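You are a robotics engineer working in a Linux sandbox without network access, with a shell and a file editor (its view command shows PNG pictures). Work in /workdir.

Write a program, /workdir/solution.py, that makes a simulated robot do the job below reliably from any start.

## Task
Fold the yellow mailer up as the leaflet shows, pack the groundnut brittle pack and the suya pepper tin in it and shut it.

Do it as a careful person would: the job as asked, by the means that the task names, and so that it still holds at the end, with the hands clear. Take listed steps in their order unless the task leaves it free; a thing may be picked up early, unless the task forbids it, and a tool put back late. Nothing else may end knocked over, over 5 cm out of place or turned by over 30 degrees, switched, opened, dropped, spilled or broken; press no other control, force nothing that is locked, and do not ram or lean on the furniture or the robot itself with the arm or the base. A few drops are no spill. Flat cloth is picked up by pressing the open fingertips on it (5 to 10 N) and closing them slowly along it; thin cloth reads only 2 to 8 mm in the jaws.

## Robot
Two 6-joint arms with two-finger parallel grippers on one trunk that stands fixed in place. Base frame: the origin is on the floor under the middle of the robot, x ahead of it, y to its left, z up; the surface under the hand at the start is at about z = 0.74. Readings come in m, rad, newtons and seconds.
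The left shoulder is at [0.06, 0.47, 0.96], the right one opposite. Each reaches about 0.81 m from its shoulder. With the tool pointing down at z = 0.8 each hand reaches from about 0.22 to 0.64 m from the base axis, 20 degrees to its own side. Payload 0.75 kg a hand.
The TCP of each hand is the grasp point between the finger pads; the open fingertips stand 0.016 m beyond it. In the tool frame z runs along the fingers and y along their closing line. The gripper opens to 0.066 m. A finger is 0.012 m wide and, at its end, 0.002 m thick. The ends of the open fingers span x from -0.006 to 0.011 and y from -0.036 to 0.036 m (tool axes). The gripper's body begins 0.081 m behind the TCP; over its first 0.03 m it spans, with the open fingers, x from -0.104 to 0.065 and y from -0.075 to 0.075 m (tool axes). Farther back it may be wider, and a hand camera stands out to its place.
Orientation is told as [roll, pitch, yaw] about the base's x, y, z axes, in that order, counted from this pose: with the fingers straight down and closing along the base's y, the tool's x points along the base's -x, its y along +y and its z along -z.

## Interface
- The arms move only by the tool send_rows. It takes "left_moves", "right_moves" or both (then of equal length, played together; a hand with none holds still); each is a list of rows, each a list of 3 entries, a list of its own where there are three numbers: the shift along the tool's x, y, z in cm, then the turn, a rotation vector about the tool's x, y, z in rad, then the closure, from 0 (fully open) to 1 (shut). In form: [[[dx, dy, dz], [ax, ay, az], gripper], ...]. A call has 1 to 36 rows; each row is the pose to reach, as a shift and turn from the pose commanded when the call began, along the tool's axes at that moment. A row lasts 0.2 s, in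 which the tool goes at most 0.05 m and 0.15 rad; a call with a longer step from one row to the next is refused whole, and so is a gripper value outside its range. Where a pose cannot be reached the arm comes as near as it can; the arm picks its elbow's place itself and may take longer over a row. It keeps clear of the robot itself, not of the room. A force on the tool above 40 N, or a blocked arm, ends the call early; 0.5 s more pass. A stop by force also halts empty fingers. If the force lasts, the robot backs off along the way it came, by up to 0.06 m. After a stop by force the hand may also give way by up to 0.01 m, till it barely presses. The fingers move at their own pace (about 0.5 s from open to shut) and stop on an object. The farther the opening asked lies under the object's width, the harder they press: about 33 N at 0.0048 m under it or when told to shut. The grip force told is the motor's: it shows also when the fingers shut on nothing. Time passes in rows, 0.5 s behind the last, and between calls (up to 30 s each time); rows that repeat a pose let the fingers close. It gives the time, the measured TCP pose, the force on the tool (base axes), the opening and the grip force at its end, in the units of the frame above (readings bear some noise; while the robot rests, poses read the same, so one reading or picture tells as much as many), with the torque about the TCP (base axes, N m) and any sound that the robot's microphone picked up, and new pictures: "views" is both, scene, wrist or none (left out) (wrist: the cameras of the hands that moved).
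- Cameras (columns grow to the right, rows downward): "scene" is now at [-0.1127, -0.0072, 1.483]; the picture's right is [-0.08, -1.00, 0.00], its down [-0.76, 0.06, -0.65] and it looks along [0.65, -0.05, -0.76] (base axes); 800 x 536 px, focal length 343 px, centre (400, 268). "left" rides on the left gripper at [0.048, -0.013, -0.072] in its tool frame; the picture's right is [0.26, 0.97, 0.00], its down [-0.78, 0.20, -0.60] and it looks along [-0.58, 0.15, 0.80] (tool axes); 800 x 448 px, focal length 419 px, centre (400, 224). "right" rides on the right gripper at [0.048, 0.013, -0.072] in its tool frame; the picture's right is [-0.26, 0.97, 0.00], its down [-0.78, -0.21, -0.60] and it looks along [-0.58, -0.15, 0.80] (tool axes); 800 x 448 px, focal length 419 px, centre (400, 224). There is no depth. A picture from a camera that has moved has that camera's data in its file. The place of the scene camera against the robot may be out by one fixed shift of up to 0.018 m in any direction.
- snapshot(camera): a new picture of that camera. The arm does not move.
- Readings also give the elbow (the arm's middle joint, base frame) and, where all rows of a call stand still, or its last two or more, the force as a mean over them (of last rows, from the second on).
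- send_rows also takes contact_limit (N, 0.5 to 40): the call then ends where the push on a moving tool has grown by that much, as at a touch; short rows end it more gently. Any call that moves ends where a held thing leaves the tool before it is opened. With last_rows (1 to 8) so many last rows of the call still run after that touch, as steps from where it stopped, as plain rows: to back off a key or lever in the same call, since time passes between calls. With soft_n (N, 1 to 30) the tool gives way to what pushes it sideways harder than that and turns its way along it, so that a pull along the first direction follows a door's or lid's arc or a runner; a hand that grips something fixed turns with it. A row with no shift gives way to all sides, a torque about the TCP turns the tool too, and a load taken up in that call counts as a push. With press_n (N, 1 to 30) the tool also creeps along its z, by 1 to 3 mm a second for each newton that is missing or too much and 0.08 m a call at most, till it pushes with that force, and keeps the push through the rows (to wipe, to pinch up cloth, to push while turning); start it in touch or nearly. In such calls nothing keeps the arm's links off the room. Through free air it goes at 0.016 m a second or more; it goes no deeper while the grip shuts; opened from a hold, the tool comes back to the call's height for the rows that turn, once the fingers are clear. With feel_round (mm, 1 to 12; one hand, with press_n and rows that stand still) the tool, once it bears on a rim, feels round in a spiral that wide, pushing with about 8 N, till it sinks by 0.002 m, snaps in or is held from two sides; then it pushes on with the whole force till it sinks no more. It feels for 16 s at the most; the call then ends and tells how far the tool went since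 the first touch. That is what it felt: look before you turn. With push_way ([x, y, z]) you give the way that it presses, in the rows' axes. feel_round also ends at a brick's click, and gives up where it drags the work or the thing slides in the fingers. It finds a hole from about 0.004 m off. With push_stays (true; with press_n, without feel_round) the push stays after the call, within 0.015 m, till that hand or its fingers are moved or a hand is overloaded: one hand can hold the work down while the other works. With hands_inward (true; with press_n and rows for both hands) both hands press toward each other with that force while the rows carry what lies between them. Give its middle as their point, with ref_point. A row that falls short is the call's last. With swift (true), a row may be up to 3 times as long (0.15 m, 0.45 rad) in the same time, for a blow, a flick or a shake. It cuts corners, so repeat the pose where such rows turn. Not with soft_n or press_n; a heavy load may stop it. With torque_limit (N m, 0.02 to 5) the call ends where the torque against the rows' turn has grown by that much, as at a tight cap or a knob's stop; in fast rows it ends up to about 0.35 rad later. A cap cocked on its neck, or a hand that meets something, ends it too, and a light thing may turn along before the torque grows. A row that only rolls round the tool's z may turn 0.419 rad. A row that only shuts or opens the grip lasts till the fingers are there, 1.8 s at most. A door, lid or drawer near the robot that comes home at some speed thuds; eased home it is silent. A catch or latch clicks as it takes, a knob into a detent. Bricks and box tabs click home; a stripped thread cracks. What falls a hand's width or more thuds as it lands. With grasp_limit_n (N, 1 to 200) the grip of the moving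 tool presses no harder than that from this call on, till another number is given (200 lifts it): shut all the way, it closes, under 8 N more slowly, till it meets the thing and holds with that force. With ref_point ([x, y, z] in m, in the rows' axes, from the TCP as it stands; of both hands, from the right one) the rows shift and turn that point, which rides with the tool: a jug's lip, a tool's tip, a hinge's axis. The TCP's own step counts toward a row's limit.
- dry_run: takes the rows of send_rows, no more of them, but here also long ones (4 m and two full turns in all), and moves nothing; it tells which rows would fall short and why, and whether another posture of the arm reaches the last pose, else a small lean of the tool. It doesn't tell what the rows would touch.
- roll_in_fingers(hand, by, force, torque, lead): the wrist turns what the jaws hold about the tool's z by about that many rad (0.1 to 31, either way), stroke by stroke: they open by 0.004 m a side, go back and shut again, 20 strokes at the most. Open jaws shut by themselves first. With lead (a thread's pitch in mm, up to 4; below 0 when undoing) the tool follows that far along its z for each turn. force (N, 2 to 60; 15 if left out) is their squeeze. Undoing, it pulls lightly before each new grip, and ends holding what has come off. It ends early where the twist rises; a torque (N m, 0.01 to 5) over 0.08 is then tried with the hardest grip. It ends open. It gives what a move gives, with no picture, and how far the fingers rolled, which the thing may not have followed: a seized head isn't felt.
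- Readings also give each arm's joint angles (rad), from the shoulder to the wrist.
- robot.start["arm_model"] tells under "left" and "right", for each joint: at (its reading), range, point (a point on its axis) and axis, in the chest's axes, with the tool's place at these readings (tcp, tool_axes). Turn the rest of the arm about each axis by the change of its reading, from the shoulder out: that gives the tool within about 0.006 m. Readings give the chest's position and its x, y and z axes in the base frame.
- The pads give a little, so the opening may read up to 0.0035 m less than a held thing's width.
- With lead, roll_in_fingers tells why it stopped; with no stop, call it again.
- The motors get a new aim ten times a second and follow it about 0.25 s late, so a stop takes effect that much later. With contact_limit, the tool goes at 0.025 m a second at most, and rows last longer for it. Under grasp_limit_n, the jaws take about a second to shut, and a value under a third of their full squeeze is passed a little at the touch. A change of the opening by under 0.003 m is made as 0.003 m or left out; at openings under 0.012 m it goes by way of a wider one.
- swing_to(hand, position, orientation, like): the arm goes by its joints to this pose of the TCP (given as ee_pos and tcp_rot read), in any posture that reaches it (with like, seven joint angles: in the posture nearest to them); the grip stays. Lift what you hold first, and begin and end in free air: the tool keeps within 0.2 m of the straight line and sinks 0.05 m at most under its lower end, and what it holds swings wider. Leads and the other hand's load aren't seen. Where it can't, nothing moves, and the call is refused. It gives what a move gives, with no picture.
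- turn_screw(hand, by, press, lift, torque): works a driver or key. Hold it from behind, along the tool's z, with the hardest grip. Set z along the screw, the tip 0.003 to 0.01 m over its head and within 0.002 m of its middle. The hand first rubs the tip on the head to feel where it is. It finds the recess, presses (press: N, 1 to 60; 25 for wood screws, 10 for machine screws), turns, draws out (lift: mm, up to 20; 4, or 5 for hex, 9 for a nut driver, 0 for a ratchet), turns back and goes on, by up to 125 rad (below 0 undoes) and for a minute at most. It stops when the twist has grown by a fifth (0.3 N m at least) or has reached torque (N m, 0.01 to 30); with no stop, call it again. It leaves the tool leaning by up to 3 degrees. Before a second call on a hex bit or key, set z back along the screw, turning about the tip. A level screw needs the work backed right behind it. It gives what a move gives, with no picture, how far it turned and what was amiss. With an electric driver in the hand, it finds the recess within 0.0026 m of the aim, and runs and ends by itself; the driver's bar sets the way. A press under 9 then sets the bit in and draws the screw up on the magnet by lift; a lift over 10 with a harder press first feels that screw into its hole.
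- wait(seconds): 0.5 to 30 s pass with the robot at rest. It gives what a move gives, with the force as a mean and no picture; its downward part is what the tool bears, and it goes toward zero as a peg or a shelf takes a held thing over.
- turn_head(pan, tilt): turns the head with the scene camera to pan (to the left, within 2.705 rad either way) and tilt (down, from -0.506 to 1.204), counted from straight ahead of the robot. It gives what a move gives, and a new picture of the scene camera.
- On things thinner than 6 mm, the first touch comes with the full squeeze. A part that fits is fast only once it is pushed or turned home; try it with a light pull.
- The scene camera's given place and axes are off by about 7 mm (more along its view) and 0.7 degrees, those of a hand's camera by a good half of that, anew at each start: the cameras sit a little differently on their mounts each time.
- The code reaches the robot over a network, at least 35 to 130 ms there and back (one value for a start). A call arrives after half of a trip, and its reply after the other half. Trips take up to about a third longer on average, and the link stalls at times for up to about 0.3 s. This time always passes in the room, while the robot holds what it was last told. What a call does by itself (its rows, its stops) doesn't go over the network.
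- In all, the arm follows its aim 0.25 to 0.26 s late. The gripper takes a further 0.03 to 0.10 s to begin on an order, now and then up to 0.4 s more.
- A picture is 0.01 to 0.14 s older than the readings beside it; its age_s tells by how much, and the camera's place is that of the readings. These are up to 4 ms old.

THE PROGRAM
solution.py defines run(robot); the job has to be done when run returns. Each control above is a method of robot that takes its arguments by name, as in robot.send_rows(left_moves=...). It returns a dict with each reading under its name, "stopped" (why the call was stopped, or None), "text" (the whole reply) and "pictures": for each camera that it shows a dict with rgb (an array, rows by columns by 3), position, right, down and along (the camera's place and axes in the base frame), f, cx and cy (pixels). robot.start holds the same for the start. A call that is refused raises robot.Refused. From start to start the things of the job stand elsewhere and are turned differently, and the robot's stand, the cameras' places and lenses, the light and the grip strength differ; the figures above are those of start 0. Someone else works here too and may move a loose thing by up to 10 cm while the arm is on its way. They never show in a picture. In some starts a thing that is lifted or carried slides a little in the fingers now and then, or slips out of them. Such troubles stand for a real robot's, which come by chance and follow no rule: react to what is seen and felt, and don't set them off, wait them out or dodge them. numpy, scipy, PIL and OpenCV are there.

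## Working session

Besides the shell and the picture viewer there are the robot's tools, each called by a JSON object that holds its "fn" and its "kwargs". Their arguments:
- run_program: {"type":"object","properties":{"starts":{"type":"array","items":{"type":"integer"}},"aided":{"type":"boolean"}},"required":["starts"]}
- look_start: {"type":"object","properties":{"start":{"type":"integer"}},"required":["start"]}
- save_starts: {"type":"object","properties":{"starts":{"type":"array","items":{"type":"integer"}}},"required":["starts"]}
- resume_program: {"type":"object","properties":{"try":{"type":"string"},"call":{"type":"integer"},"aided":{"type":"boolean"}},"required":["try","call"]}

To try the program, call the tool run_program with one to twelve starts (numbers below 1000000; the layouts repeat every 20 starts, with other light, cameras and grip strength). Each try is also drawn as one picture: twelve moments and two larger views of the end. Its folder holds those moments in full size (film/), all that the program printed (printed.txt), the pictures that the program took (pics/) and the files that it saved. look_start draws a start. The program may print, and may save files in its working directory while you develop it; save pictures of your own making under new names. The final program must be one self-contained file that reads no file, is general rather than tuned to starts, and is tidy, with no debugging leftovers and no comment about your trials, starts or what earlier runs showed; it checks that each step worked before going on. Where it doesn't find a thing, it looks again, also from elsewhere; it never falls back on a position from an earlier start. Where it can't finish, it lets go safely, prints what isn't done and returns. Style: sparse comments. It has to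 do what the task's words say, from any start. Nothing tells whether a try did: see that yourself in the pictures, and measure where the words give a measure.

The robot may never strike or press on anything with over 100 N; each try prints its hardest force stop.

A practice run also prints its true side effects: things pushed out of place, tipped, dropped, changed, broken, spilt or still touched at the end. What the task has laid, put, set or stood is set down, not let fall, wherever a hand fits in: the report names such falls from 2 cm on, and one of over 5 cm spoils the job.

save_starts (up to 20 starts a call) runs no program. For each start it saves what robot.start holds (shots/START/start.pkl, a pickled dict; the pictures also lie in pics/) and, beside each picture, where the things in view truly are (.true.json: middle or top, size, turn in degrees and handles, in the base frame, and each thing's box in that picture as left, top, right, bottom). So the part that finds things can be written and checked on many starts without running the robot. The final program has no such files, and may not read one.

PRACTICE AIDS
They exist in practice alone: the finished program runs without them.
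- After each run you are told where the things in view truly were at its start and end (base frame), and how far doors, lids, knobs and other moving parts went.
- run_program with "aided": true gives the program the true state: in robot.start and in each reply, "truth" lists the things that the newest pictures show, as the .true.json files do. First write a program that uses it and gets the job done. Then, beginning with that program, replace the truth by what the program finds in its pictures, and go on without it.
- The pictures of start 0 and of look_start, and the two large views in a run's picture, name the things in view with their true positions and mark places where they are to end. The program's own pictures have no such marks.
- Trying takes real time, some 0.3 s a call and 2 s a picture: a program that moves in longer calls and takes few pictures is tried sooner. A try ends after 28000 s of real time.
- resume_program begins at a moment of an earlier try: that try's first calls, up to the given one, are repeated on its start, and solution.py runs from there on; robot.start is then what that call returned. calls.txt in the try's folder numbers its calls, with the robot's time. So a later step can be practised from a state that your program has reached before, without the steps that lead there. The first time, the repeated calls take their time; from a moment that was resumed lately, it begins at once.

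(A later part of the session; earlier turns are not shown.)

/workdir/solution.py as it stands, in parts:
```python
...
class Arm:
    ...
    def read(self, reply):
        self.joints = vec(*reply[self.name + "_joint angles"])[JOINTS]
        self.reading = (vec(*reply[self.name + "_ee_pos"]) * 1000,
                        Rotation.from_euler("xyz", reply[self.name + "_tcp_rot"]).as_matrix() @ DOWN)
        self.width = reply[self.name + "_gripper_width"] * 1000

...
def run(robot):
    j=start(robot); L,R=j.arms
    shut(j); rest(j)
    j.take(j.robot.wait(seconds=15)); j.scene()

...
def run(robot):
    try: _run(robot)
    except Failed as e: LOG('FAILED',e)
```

```bash
cd /workdir && sed -n '/^def run/,$p' runs/024_start12/solution.py && cat lib.py e4.py
```

```text
def run(robot):
    j=start(robot); L,R=j.arms; arm=R; s=1; w=-1
    j.hold_base(L,15,74,force=15,lean=(28,15)); resync(j)
    h=Hinge(j.box,(24,-59),(0,-1)); arm.finger=0
    R0=j.tool((sin(12),-sin(2),1),(-1,0,0)); R1=j.tool((sin(15),-sin(15),1),(-1,0,0)); n=lambda a:j.way(*h.radial(a+90))
    G(j,'pre',arm,To(j.box.at(24,-122,120),R0,1.),To(j.box.at(24,-122,32)),step=25)
    for a,r,off in ((85,46,8),(105,50,5),(125,52,4),(145,52,3),(160,52,2),(175,52,1.5)):
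        T('o%d'%a)
        if not j.move({arm:[To(h.at(a,r,off),R1 if a>90 else R0,load=(4 if a<100 else 6)*n(a))],L:[To(load=-15*Z-j.way(0,4*sin(a),0))]},step=10,rest=2,views='both'): raise Failed()
    G(j,'press',arm,To(load=-15*Z),step=10,rest=2,views='both')
    G(j,'release',arm,To(h.at(150,54),load=0*Z),*[To(h.at(a,54,6)) for a in (130,110,90,70)],To(h.at(70,64+40)),step=15,views='wrist')
    j.lift_off(L); rest(j); resync(j); checkpoint(j,'front')

_run=run
def run(robot):
    try: _run(robot)
    except Failed as e: LOG('FAILED',e)
def start(robot):
    if BLOB: return restore(Job,robot,BLOB)
    j=Job(Counted(robot)); LOG.truth(robot.start)
    j.survey(); LOG.place=j.box; LOG('true',LOG.true_place().values)
    j.move({a:[To(*j.rest_pose(a))] for a in j.arms})
    j.err=j.box.values-LOG.true_place().values
    checkpoint(j,'cal'); return j
def resync(j):
    j.scene(); j.box=Place(*(LOG.true_place().values+j.__dict__.get('err',vec(1,2.9,0)))); LOG.place=j.box
def O(j,z,y): return j.box.R@axes(vec(*z),vec(*y))
def T(s): LOG.tag=s
def hold(j,a,x,y,R,f=6):
    a.finger=0
    T('over'); j.go(a,To(j.box.at(x,y,90),R,1.),To(j.box.at(x,y,12)))
    T('hold'); j.go(a,To(j.box.at(x,y,4.5)),To(load=-f*Z),step=4,rest=1)
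def now(n): return LOG.T['yellow mailer '+n]['now']
def rest(j,*arms): j.move({a:[To(*j.rest_pose(a),0.,0*Z)] for a in arms or j.arms},step=40)
MOCK=False
def assume(**k):
    if MOCK:
        inv={v:n for n,v in SHORT.items()}
        if LOG.A is None: LOG.A=LOG.angles()
        LOG.A.update({inv[a]:b for a,b in k.items()})
def now(n): return LOG.angles()[n]
class Hinge:
    def __init__(s,box,at,out): s.box,s.p,s.out=box,vec(*at,1.5),vec(*out,0)
    def radial(s,a): return s.out*cos(a)+Z*sin(a)
    def at(s,a,r,off=1.5,along=0*Z): return s.box.at(*(s.p+r*s.radial(a)+off*s.radial(a-90)+along))
def G(j,tag,arm,*w,**k):
    T(tag)
    if not j.go(arm,*w,**k): j.scene(); raise Failed(tag)
def pry(j,arm,at,out,length,closing,top=40,lean=10,force=6,n=2):
    h=Hinge(j.box,at,out); o=j.way(*h.out)
    R=j.tool(h.out*sin(lean)+Z*cos(lean),(*closing,0)); arm.finger=np.sign(o@R[:,1])
    e=lambda a:h.at(a,length)
    G(j,'pre',arm,To(e(0)+7*o+100*Z,R,0.,0*Z),To(e(0)+7*o+8*Z),step=35)
    G(j,'in',arm,To(e(0)+7*o),To(load=-3*Z),To(e(0)),To(load=-force*o-3*Z),step=4,rest=1)
    G(j,'lift',arm,*[To(e(a),load=-force*j.way(*h.radial(a))) for a in np.linspace(0,top,n+1)[1:]],step=48)
    G(j,'ease',arm,To(load=0*Z),To(h.at(top,length+10)),To(e(0)+10*o+35*Z),step=15,views='wrist')

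def hand(j,arm,out,aft,psi):
    t=lambda a:np.tan(np.radians(a)); s=-arm.side; z=-vec(s*t(out),t(aft),1)
    return j.box.R@axes(z,np.cross(z,vec(s*cos(psi),sin(psi),0)))
def pin(j,arm,x,y,force,R,via=None):
    arm.finger=0; p=j.box.at(x,y,12)
    G(j,'over',arm,To(p+(125*Z+j.way(-arm.side*30,0,0) if via is None else j.way(*via)),R,1.),To(p),step=35)
    G(j,'pin',arm,To(j.box.at(x,y,4.5)),To(load=-force*Z),step=5)
def name(s,w): return ('right' if s>0 else 'left')+(' back' if w>0 else ' front')+' ear'
def spatula(j,arm,other,w,top,hold=0):
    s=-arm.side
    for i in range(3):
        pry(j,arm,(95*s,86*w),(s,0),53.8,(-1,0))
        if now(name(s,w))>8: break
    h=Hinge(j.box,(0,59*w),(0,w)); az=16*(w<0); back=vec(s*sin(58)*cos(az),sin(58)*sin(az),cos(58))
    B=lambda a:back if w<0 else turn(X,0.6*a+12)@back
    Q=lambda a:j.tool(B(a),s*h.radial(a+90))
    P=lambda x,y,z:j.box.at(x*s,y*w,z)
    at=lambda a,x,r=48.5-1.5*w:h.at(a,r,1.5,x*s*X)
    n=lambda a:j.way(*h.radial(a+90)); inw=j.way(-s,0,0)
    G(j,'tilt',arm,To(P(162,90,35),Q(0)),To(P(160,90,6)),step=25)
    G(j,'under',arm,To(P(140,97,5)),To(P(104,106.5-1.5*w,5)),step=10,views='both')
    G(j,'wedge',arm,To(P(96,107.5-1.5*w,4.5),load=4*Z+5*inw),To(P(88,107.5-1.5*w,7),load=7*Z+8*inw),To(at(15,84),Q(15),load=7*n(15)+4*inw),step=5,rest=1,views='both')
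    aa=np.linspace(15,top,5)[1:]; pl=other.load.copy()
    T('up')
    if not j.move({arm:[To(at(a,82),Q(a),load=4*n(a)+2*inw) for a in aa],other:[To(load=pl+j.way(0,3*w*sin(a),0)) for a in aa]},step=8,rest=1+hold,views='both'): raise Failed('up')
    e=0.5*top-16
    T('out'); j.move({arm:[To(at(top-20,82),Q(top-20),load=0*Z),To(at(e+5,86),Q(e+12)),To(at(e,100)+j.way(*B(e+12))*30),To(at(e,175)+10*Z),To(at(e,175)+60*Z)],other:[To(load=pl)]},step=15,views='both')

def ear(j,arm,w,top=135):
    s=-arm.side; a=now('back wall' if w>0 else 'front wall'); h=Hinge(j.box,(0,59*w),(0,w)); arm.finger=0
    at=lambda f,rho=40,d=6,r=22:h.at(a,r,d*cos(f)-rho*sin(f),s*X*(95+rho*cos(f)+d*sin(f)))
    R0,Rm,R1=[hand(j,arm,*e) for e in (EB if w>0 else EF)]
    bl=lambda f:blend(R0,Rm,f/80) if f<=80 else blend(Rm,R1,(f-80)/50)
    key=('r' if s>0 else 'l')+('b' if w>0 else 'f')+'e'
    G(j,'e0',arm,To(at(0,42,22,28)-R0[:,2]*70+20*Z,R0,1.),step=35)
    G(j,'e1',arm,To(at(0,42,22,28)),step=25)
    for ff in ((30,60),(90,110,top)):
        assume(**{key:ff[-1]})
        G(j,'e%d'%ff[-1],arm,*[To(at(f),bl(f),load=1.5*unit(at(f+1)-at(f))) for f in ff],step=15,rest=1,views='scene')
    G(j,'eb',arm,*[To(at(f),bl(f),load=0*Z) for f in (120,90,60)],To(at(45,55)-R0[:,2]*30),To(at(45,55)-R0[:,2]*80+20*Z),step=20,views='scene')
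EB=((48,-2,-70),(50,-15,-30),(52,-29,-30)); EF=((10,-6,90),(20,2,75),(30,10,60))
def blend(A,B,f): return rotm(rotv(B@A.T)*np.clip(f,0,1))@A
def fork_pin(j,arm,x,force=14,lean=20):
    arm.finger=0; R=hand(j,arm,lean,-2,180); a=now('front wall'); top=j.box.at(x,-59-45*cos(a),45); up=-R[:,2]
    G(j,'over',arm,To(top+up*70+20*Z,R,0.45),To(top+up*15),step=35)
    G(j,'fork',arm,To(j.box.at(x,-60,25)+j.way(*(j.box.R.T@up*[1,0,0]))*20),To(j.box.at(x,-59.5,10),grip=0.86),step=12,rest=2)
    G(j,'pin',arm,To(j.box.at(x,-59.5,4.5)),To(load=-force*Z),To(grip=1.),step=5,rest=2)
def unfork(j,arm):
    p,R=arm.aim
    G(j,'unfork',arm,To(grip=0.6),step=8,rest=2); G(j,'off',arm,To(load=0*Z),To(p+6*Z),To(p-R[:,2]*130),step=20)
def lever(j,arm,other,top=146,hold=20):
    s=-arm.side; h=Hinge(j.box,(0,59),(0,1)); a0=now('back wall'); arm.finger=0
    Q=hand(j,arm,62,-8,0)
    at=lambda a,x=66,off=10:h.at(a,200,off,x*s*X)
    G(j,'pre',arm,To(at(a0,150,30)+40*Z,Q,1.),To(at(a0,120,30)),To(at(a0,66,30)),step=30)
    assume(B=135)
    G(j,'lever',arm,*[To(at(a)) for a in (a0+10,60,75,90,105,120,130,138,top)],step=20,rest=1,views='scene')
    j.take(j.robot.wait(seconds=hold)); j.scene(); assume(B=78)
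    G(j,'back',arm,*[To(at(a)) for a in (130,110,90,70,58)],To(at(58,170)),step=25,views='scene')
def side(s): return 'right' if s>0 else 'left'
def edge_z(s):
    R,t=fold(LOG.angles())[side(s)+' inner wall']; return (R@vec(232*s,0,0)+t)[2]
def raise_flap(j,arm,y=0):
    s=-arm.side; k=side(s)[0]; P=lambda x,z:j.box.at(x*s,y,z); H=lambda o,a=0:hand(j,arm,o,a,-90); F=lambda x,z:j.way(x*s,0,z)
    R=H(10); arm.finger=np.sign(F(1,0)@R[:,1])
    for i in range(3):
        G(j,'pre',arm,To(P(240,130),R,0.,0*Z),To(P(240,8)),step=35)
        G(j,'in',arm,To(P(239.5,0)),To(load=F(0,-3)),To(P(232.5,0)),To(load=F(-6,-3)),step=4,rest=1)
        G(j,'curl',arm,To(P(230.7,23),load=F(-6,-1)),To(P(225,46),load=F(-5.6,-2)),To(P(203,56),H(17),load=F(-4,-1)),To(P(180,72),H(28),load=F(-2,0)),step=48,swivel=8.5,views='both')
        if MOCK or now(side(s)+' outer wall')>10: break
    assume(**{k+'o':88})
    G(j,'s1',arm,To(P(148,100),H(45)),To(P(108,112)),To(P(85,113),load=F(-3,0)),step=15,rest=1,views='scene')
    assume(**{k+'o':45})
    G(j,'s2',arm,To(P(108,112),load=0*Z),To(P(148,100)),To(P(185,85)),To(P(250,80)),step=25,views='scene')
def front_ear(j,arm):
    s=-arm.side; k=side(s)[0]+'fe'; R=hand(j,arm,20,0,180); P=lambda x,y,z=25:j.box.at(x*s,y,z); arm.finger=np.sign(j.way(0,1,0)@R[:,1])
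    G(j,'f0',arm,To(P(160,-88,110),R,0.21,0*Z),To(P(132,-88)),step=30)
    assume(**{k:90})
    G(j,'f1',arm,To(P(130,-62)),To(P(120,-35)),To(P(98,-18),load=j.way(-s,0,0)),step=12,rest=1,views='both')
    assume(**{k:150})
    G(j,'f2',arm,To(P(72,-24)),To(P(62,-36),load=j.way(0,-1.5,0)),step=12,rest=1,views='both')
    G(j,'f3',arm,To(P(62,-53),grip=0.85,load=0*Z),step=12,rest=4,views='both')
    assume(**{k:90})
    G(j,'f4',arm,To(P(62,-36),grip=0.21),To(P(75,-22)),To(P(100,-18)),To(P(118,-22)),To(P(150,-22,110)),step=15,views='both')
def back_ear(j,arm,top=168):
    s=-arm.side; k=side(s)[0]+'be'; h=Hinge(j.box,(95*s,86),(s,0)); o=j.way(s,0,0); H=lambda o:hand(j,arm,o,0,-90); R=H(10); arm.finger=np.sign(o@R[:,1])
    e=lambda a:h.at(a,53.8); n=lambda a:j.way(*h.radial(a+90))
    for i in range(3):
        G(j,'pre',arm,To(e(0)+7*o+120*Z,R,0.,0*Z),To(e(0)+7*o+8*Z),step=35)
        G(j,'in',arm,To(e(0)+7*o),To(load=-3*Z),To(e(0)),To(load=-6*o-3*Z),step=4,rest=1)
        G(j,'lift',arm,*[To(e(a),load=-6*j.way(*h.radial(a))) for a in (20,40)],To(h.at(58,45),H(16),load=-3*o),To(h.at(80,39),H(22),load=1.5*n(80)),step=48,swivel=8.5,views='both')
        if MOCK or now(name(s,1))>20: break
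    assume(**{k:top})
    G(j,'over',arm,*[To(h.at(a,36),load=2*n(a)) for a in (105,130,150,top)],step=12,rest=3,views='both')
    assume(**{k:90})
    G(j,'back',arm,*[To(h.at(a,37),load=0*Z) for a in (150,125,100,75)],To(h.at(72,40)+100*Z+20*o),step=15,views='both')
def nod(j,arm,deg,load):
    p,R=arm.aim; c=j.box.at(0,59,1.5); Q=turn(j.way(1,0,0),deg)
    G(j,'nod',arm,To(c+Q@(p-c),Q@R,load=-load*Z),step=10,rest=1,views='scene')
def roll(j,arm,y=-5,other=None):
    s=-arm.side; k=side(s)[0]; P=lambda x,z:j.box.at(x*s,y,z); H=lambda o,a=0:hand(j,arm,o,a,-90); F=lambda x,z:j.way(x*s,0,z)
    arm.finger=-np.sign(F(1,0)@arm.aim[1][:,1])
    G(j,'r0',arm,To(P(250,110),H(45),0.09),To(P(228,70)),step=25)
    assume(**{k+'o':92})
    G(j,'r1',arm,To(P(178,60)),To(P(150,72)),To(P(125,82)),To(P(100,85),load=F(-3,0)),step=15,rest=1,views='scene')
    assume(**{k+'t':22,k+'i':18})
    G(j,'r2',arm,To(P(88,85),load=F(-7,-2)),To(P(82,80),load=F(-7,-6)),step=10,rest=1,views='scene')
    assume(**{k+'t':90,k+'i':10})
    G(j,'r3',arm,To(P(83,72),load=F(-3,-14)),step=8)
    if other: nod(j,other,-4.5,5)
    G(j,'r3',arm,To(P(82,61),load=F(0,-15)),step=8,rest=2,views='scene')
    j.take(j.robot.wait(seconds=20)); j.scene()
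    assume(**{k+'t':90,k+'i':20})
    G(j,'r4',arm,To(P(72,57),H(30,-15),load=F(-3,-8)),To(P(60,49),H(12,-26),load=F(-1,-5)),step=10,rest=1,views='scene')
    assume(**{k+'t':90,k+'i':60})
    G(j,'r5',arm,To(P(59,36),H(3,-28),0.2,F(0,-2)),To(P(66,24),H(0,-28),0.4,F(0,-1)),step=10,rest=1,views='scene')
    assume(**{k+'t':88,k+'i':84})
    G(j,'r7',arm,To(P(76,12),grip=0.55,load=0*Z),step=10,rest=2,views='both')
    arm.finger=0
def click(j,arm):
    s=-arm.side; P=lambda z:j.box.at(93*s,-5,z)
    G(j,'shut',arm,To(P(12),grip=1.),step=30,rest=5,views='both')
def unroll(j,arm):
    s=-arm.side
    G(j,'open',arm,To(grip=0.4,load=0*Z),step=12,rest=2,views='both',grasp_limit_n=200)
    G(j,'up',arm,To(j.box.at(90*s,-30,100)),step=25,views='both')
def hold_ear(j,arm,press=18,r=33,rho=36):
    s=-arm.side; h=Hinge(j.box,(95*s,59),(0,1)); arm.finger=0; a0=0 if MOCK else now('back wall')
    at=lambda a:h.at(a,r,-rho); tang=lambda a:unit(at(a+1)-at(a))
    for i in range(5):
        f0=14; a1=a0+f0+42; last=a0>=33
        if last: a1=94; f0=min(a1-a0-33,18)
        H=lambda a:hand(j,arm,0,f0-(a-a0),90)
        assume(B=a0)
        G(j,'h0',arm,To(at(a0)+60*Z,H(a0),0.6,0*Z),To(at(a0)),step=25,swivel=8)
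        G(j,'h1',arm,To(grip=1.),rest=3,views='both')
        a1=min(a1,94); aa=np.linspace(a0,a1,5)[1:]
        for a in aa if MOCK else ():
            assume(B=a); G(j,'h2',arm,To(at(a),H(a)))
        G(j,'h2',arm,*[To(at(a),H(a),load=3*tang(a)-3*Z) for a in aa if not MOCK or a==a1],step=8,swivel=4,rest=1,views='both')
        if last: break
        a2=0.53*a1-8; assume(B=a2)
        G(j,'h3',arm,*[To(at(a),H(a),load=0*Z) for a in np.linspace(a1,a2+3,3)[1:]],step=12)
        G(j,'h4',arm,To(grip=0.6),rest=2,views='both')
        G(j,'h5',arm,To(at(a2)+60*Z),step=25)
        a0=a2 if MOCK else now('back wall')
    G(j,'h6',arm,To(load=-press*Z),step=8,rest=1,views='both')
def unpin(j,arm):
    p,R=arm.aim; G(j,'unpin',arm,To(load=0*Z),To(p+15*Z),To(p-R[:,2]*130),step=30)
def lid_back(j,arm,top=32,r=158):
    s=-arm.side; arm.finger=0; R=hand(j,arm,15,-42,90)
    at=lambda f,off=1.5:j.box.at(30*s,57+r*sin(f)-off*cos(f),66+r*cos(f)+off*sin(f))
    G(j,'b0',arm,To(at(0,40)+j.way(60*s,0,0),R,1.,0*Z),To(at(0,25)),step=30)
    G(j,'b1',arm,*[To(at(f),load=2.5*unit(at(f+1)-at(f))) for f in np.linspace(0,top,4)],step=12,rest=2,views='scene')
    G(j,'b2',arm,To(at(10),load=0*Z),To(at(0,35)),To(at(0,40)+j.way(120*s,0,0)),step=25,views='scene')
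def ridge(j,arm,force=22):
    s=-arm.side; arm.finger=0; R=hand(j,arm,6,-15,-10); P=lambda z:j.box.at(92*s,-3,z)
    G(j,'p0',arm,To(P(115),R,0.7,0*Z),To(P(76)),step=25)
    G(j,'p1',arm,To(P(69)),To(P(67),load=-force*Z),step=6,rest=2,views='both'); LOG([ (k,v) for k,v in j.reply.items() if 'sound' in k or 'hear' in k])
    G(j,'p2',arm,To(P(70),load=0*Z),To(P(125)),step=25,views='scene')
def let_go(j,arm):
    G(j,'g0',arm,To(load=0*Z),To(grip=0.6),step=12,rest=2); p,R=arm.aim
    G(j,'g1',arm,To(p-R[:,2]*110),step=25)
def G2(j,tag,paths,**k):
    T(tag)
    if not j.move(paths,**k): j.scene(); raise Failed(tag)
LH=vec(0,60,66.4)
def lid_axes(l): return vec(0,-sin(l),cos(l)),vec(0,-cos(l),-sin(l))
def wings(j,rho=34,r=76,lean=12,end=56):
    l0=now('lid')
    def at(arm,f,l,up=0,grip=None,press=0):
        s=-arm.side; u,n=lid_axes(l); w=s*X*cos(f)+n*sin(f); back=u*cos(lean)+w*sin(lean)
        return To(j.box.at(*(LH+86.9*s*X+rho*w+r*u+up*back)),j.box.R@axes(-back,np.cross(-back,w)),grip,-press*j.way(*u))
    both=lambda *rows:{a:[at(a,*r) for r in rows] for a in j.arms}
    for a in j.arms: a.finger=0
    G2(j,'w0',both((0,l0,60,0.45)),step=30)
    G2(j,'w1',both((0,l0,0)),step=15,views='both')
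    G2(j,'w2',both((0,l0,0,1.)),rest=3)
    for f,l in ((30,l0+4),(62,l0+8),(92,0)):
        assume(lw=f,rw=f,lid=l); G2(j,'w3',both((f-15,l,0,1.,2),(f,l,0,1.,2)),step=10,swivel=5,rest=1,views='scene')
    for f,l in ((92,20),(92,40),(91,end)):
        assume(lw=f,rw=f,lid=l); G2(j,'w4',both((f,l-10,0,1.,4),(f,l,0,1.,4)),step=10,swivel=4,rest=1,views='scene')
    G2(j,'w5',both((90,end,0,1.,0),(88,end,0,0.75,0)),step=10,rest=2,views='scene')
    G2(j,'w6',{a:[To(a.aim[0]-a.aim[1][:,2]*38),To(a.aim[0]-a.aim[1][:,2]*45+j.way(-a.side*30,0,50))] for a in j.arms},step=20,views='scene')

def pack_in(j,arm,nm,x,width,limit):
    t=LOG.T[nm]; p=vec(*t['centre'])*1000; p[2]=TABLE; arm.finger=0
    R1=hand(j,arm,0,-12,90); d=0
    if 'pack' in nm: d=(t['yaw']-(j.box.values[2]+90)+90)%180-90
    R0=turn(Z,d)@R1; z=6
    G(j,'k0',arm,To(p+110*Z,R0,0.,0*Z),To(p+40*Z),step=35,views='wrist')
    G(j,'k1',arm,To(p+z*Z),step=12,rest=1)
    G(j,'k2',arm,To(grip=1.),step=50,rest=6,grasp_limit_n=limit,views='wrist')
    G(j,'k3',arm,To(p+30*Z),To(p+110*Z),To(j.box.at(x-arm.side*110,-12,115),R1),To(j.box.at(x,-17,110)),step=25,views='both')
    G(j,'k4',arm,To(j.box.at(x,4,z+3+8)),step=15)
    G(j,'k5',arm,To(j.box.at(x,4,z+3)),To(load=-2*Z),step=4,rest=1,views='wrist')
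    G(j,'k6',arm,To(grip=max(0,1-(width+9)/66),load=0*Z),step=12,rest=4)
    G(j,'k7',arm,To(j.box.at(x,-18,115)),step=25,views='both',grasp_limit_n=200)
    rest(j,arm)
def tuck_at(l,t,r,off=0.):
    u,n=lid_axes(l); u2,n2=lid_axes(l+t); return LH+114.5*u+r*u2-off*n2
def tuck_fold(j,top=96,r=38,x=66,psi=1):
    l=now('lid')
    def at(arm,t,away=0,grip=None):
        s=-arm.side; u,n=lid_axes(l+t); z=-s*X
        return To(j.box.at(*(tuck_at(l,t,r)+s*(x+away)*X)),j.box.R@axes(z,np.cross(z,psi*u)),grip,0*Z)
    both=lambda *rows:{a:[at(a,*r) for r in rows] for a in j.arms}
    for a in j.arms: a.finger=0
    G2(j,'t0',both((0,70,0.5)),step=30)
    G2(j,'t1',both((0,0)),step=15,views='both')
    G2(j,'t2',both((0,0,1.)),rest=3)
    for t in (35,70,top):
        assume(tuck=t); G2(j,'t3',both((t-15,),(t,)),step=10,swivel=5,rest=1,views='scene')
    assume(tuck=45)
    G2(j,'t4',both((70,),(45,)),step=10,swivel=6,rest=1,views='scene')
    G2(j,'t5',both((45,0,0.6),(45,80)),step=15,views='scene')

def shut(j,x=-32,k=2.3):
    L,R=j.arms; L.finger=0; l0,t0=(25,45) if MOCK else (now('lid'),now('tuck flap'))
    S=hand(j,L,52,35,-70); P=lambda y,z=52:j.box.at(x,y,z)
    R.finger=-np.sign(j.way(0,1,0)@hand(j,R,22,0,0)[:,1])
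    def die(l,t,r,gap,push=True):
        p=tuck_at(l,t,r,1.5); n=lid_axes(l)[1]
        a=min(np.arange(-32,14.),key=lambda a:abs((LH-p-66*vec(0,cos(a),-sin(a)))@n-1.5-gap))
        f=push*k*max(0,t-t0+3)/r*lid_axes(l+t)[1]
        if push: f=f-1.*Z
        return To(j.box.at(*(p+x*X)),hand(j,R,22,a,0),0.,j.way(*f)),To(load=j.way(0,-0.5*max(0,f[1]),0))
    d,_=die(l0,t0,44,20,False); p,Q=d.values[:2]
    G2(j,'d0',{R:[To(p+35*Z,Q,0.,0*Z),To(p+10*Z)],L:[To(P(85)-S[:,2]*70,S,1.,0*Z),To(P(80))]},step=30)
    G(j,'d1',L,To(P(66)),step=8,rest=1,views='scene')
    for l,t,r,gap in ((40,t0+2,44,12),(54,t0+8,44,8),(56,75,44,5),(56,95,42,2),(56,110,38,0)):
        assume(lid=l,tuck=t); a,b=die(l,t,r,gap); LOG('want',l,t); G2(j,'d2',{R:[a],L:[b]},step=10,swivel=5,rest=1,views='scene')
    checkpoint(j,'bent')
    shut2(j,x)
def shut2(j,x=-32):
    L,R=j.arms; S=hand(j,L,52,35,-70); P=lambda y,z=52:j.box.at(x,y,z)
    p,Q=R.aim; c=j.box.at(*LH)
    for d in (7,14):
        W=turn(j.way(1,0,0),d); assume(lid=54+d,tuck=112)
        G2(j,'d3',{R:[To(c+W@(p-c),W@Q,load=j.way(0,0,-7))],L:[To(load=0*Z)]},step=8,rest=1,views='scene')
    R.finger=-R.finger
    top=lambda l,r:j.box.at(*(LH+r*lid_axes(l)[0]-1.5*lid_axes(l)[1]+x*X))
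    G(j,'d4',L,To(P(80)),To(P(85)-S[:,2]*70),step=20)
    for l,r,a in ((74,62,-5),(82,80,3),(91,100,8)):
        assume(lid=l,tuck=180-l); G(j,'d5',R,To(top(l,r),hand(j,R,22,a,0),load=-6*Z+j.way(0,-1.5,0)),step=8,rest=1,views='scene')
    G(j,'d6',R,To(load=-12*Z),step=8,rest=2,views='scene'); LOG(j.reply.get('heard'))
    j.take(j.robot.wait(seconds=25)); j.scene()
    G(j,'d7',R,To(load=0*Z),To(top(90,100)+60*Z),step=8,rest=1,views='scene')
def run(robot):
    j=start(robot); L,R=j.arms
    shut(j); rest(j)
    j.take(j.robot.wait(seconds=15)); j.scene()
```

```bash
cd /workdir && ls runs | tr '\n' ' '; for r in 019 023 037 039 040 045 046 048; do echo "== $r"; python3 - <<EOF
import glob,re
s=open(sorted(glob.glob('runs/$r*'))[-1]+'/solution.py').read()
i=s.rfind('def run(robot):',0,s.rfind('_run=run'))
print(s[i:s.rfind('_run=run')])
EOF
done
```

```text
002_start0 003_start6 004_start12 004_start17 005_start17 006_start17 007_start12 008_start15 008_start16 009_start2 010_start2 011_start2 012_start2 013_start12 014_start12 015_start12 016_start12 017_start12 018_start12 019_start12 020_start12 021_start12 022_start12 023_start12 024_start12 025_start12 026_start12 027_start12 028_start12 029_start12 030_start12 031_start12 032_start12 033_start12 034_start12 035_start12 036_start12 037_start12 038_start12 039_start12 040_start12 041_start12 042_start12 043_start12 044_start12 045_start12 046_start12 047_start12 048_start12 049_start12 050_start12 == 019
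def run(robot):
    j=start(robot); L,R=j.arms
    for a in j.arms: a.finger=0
    goal=Place(352,-3,-91)
    for i in range(2):
        j.drag(Place(*(goal.values+(goal.values-j.box.values)*[.2,.2,.6]))); resync(j); d=j.box.values-goal.values; LOG('drag',d)
        if abs(d[2])<2.5 and np.abs(d[:2]).max()<7: break
    checkpoint(j,'drag')
    j.hold_base(L,-35,-15,force=8,lean=(30,10)); resync(j)
    spatula(j,R,-1); resync(j); checkpoint(j,'fup')
    j.lift_off(L); j.hold_base(L,-50,35,force=8); resync(j)
    front_over(j,R,now('front wall'))
    rest(j,R); resync(j); checkpoint(j,'front')
== 023
def run(robot):
    j=start(robot); L,R=j.arms; arm=R; s=1; w=-1
    h=Hinge(j.box,(0,59*w),(0,w)); back=vec(s*sin(58)*cos(16*(w<0)),sin(58)*sin(16*(w<0)),cos(58))
    Q=lambda a:j.tool(back,s*h.radial(a+90))
    at=lambda a,x,r=50:h.at(a,r,1.5,x*s*X)
    n=lambda a:j.way(*h.radial(a+90))
    G(j,'wedge',arm,To(j.box.at(96,-109,4.5),load=4*Z-j.way(5,0,0)),To(j.box.at(88,-109,7),load=7*Z-j.way(8,0,0)),To(at(15,84),Q(15),load=7*n(15)-j.way(4,0,0)),step=5,rest=1,views='both')
    for aa in ((30,45,60),(75,90)):
        T('a%d'%aa[-1]); j.move({arm:[To(at(a,82),Q(a),load=4*n(a)-j.way(2,0,0)) for a in aa],L:[To(load=-20*Z-j.way(0,3*sin(a),0)) for a in aa]},step=8,rest=1,views='both')
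    G(j,'out',arm,To(at(70,82),Q(70),load=0*Z),To(at(50,82),Q(50)),To(at(33,86),Q(40)),To(at(28,100)+j.way(*back)*30),To(at(28,175)+10*Z),To(at(28,175)+60*Z),step=15,views='both')
    j.lift_off(L); rest(j); resync(j); checkpoint(j,'fup')
    j.hold_base(L,0,48,force=15,lean=(25,22)); resync(j)
    h=Hinge(j.box,(24,-59),(0,-1)); arm.finger=0
    R0=j.tool((sin(12),-sin(2),1),(-1,0,0)); R1=j.tool((sin(15),-sin(15),1),(-1,0,0)); n=lambda a:j.way(*h.radial(a+90))
    G(j,'pre',arm,To(j.box.at(24,-122,120),R0,1.),To(j.box.at(24,-122,32)),step=25)
    for a,r,off in ((85,48,8),(105,52,5),(125,54,4),(145,54,3),(160,54,2),(175,54,1.5)):
        T('o%d'%a); j.move({arm:[To(h.at(a,r,off),R1 if a>90 else R0,load=4*n(a))],L:[To(load=-15*Z-j.way(0,3*sin(a),0))]},step=10,rest=2,views='both')
    G(j,'press',arm,To(load=-15*Z),step=10,rest=2,views='both')
    G(j,'release',arm,To(h.at(150,54),load=0*Z),*[To(h.at(a,54,6)) for a in (130,110,90,70)],To(h.at(70,64+40)),step=15,views='wrist')
    j.lift_off(L); rest(j); resync(j); checkpoint(j,'front')


== 037
def run(robot):
    j=start(robot); L,R=j.arms; assume(F=86)
    fork_pin(j,L,-35,18); resync(j)
    front_ear(j,R); checkpoint(j,'rfe'); back_ear(j,R); unfork(j,L); rest(j); checkpoint(j,'right')
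    fork_pin(j,R,35,18); resync(j)
    front_ear(j,L); back_ear(j,L); unfork(j,R); rest(j); resync(j); checkpoint(j,'left')
    pin(j,R,38,24,20,hand(j,R,20,-24,90),via=(40,-50,125)); checkpoint(j,'pinned')
    hold_ear(j,L,R,0,18); unpin(j,R); rest(j,R); resync(j); checkpoint(j,'held')
    raise_flap(j,R); checkpoint(j,'flap')
    roll(j,R); checkpoint(j,'roll')


== 039
def run(robot):
    j=start(robot); L,R=j.arms
    hold_ear(j,L); unpin(j,R); rest(j,R); resync(j); checkpoint(j,'held')
    raise_flap(j,R); checkpoint(j,'flap')
    roll(j,R); checkpoint(j,'roll')


== 040
def run(robot):
    j=start(robot); L,R=j.arms
    lid_back(j,R); rest(j,R); resync(j); checkpoint(j,'lid')
    raise_flap(j,R); checkpoint(j,'flap')
    roll(j,R); checkpoint(j,'roll')


== 045
def run(robot):
    j=start(robot); L,R=j.arms
    roll(j,R,other=L); checkpoint(j,'roll'); click(j,R); unroll(j,R); checkpoint(j,'click')


== 046
def run(robot):
    j=start(robot); L,R=j.arms
    ridge(j,R); assume(rt=90,ri=90); let_go(j,L); rest(j,L,R); resync(j); checkpoint(j,'right')
    pin(j,R,43,0,16,hand(j,R,9,-9,180),via=(15,-20,125))
    raise_flap(j,L); checkpoint(j,'flap')
    roll(j,L); checkpoint(j,'roll'); click(j,L); unroll(j,L); ridge(j,L); rest(j,L); unpin(j,R); rest(j,R); resync(j); checkpoint(j,'tray')


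== 048
def run(robot):
    j=start(robot); L,R=j.arms
    assume(rt=83,ri=96,lt=83,li=96,lo=90,ro=90)
    pack_in(j,L,'suya pepper tin',-29,54,12)
    pack_in(j,R,'groundnut brittle pack',34,45,6)
    resync(j); checkpoint(j,'packed')
    wings(j); rest(j); assume(lid=25,lw=83,rw=83); resync(j); checkpoint(j,'wings')
    tuck_fold(j); rest(j); resync(j); checkpoint(j,'tuck')
    shut(j); rest(j)
    j.take(j.robot.wait(seconds=15)); j.scene()
```

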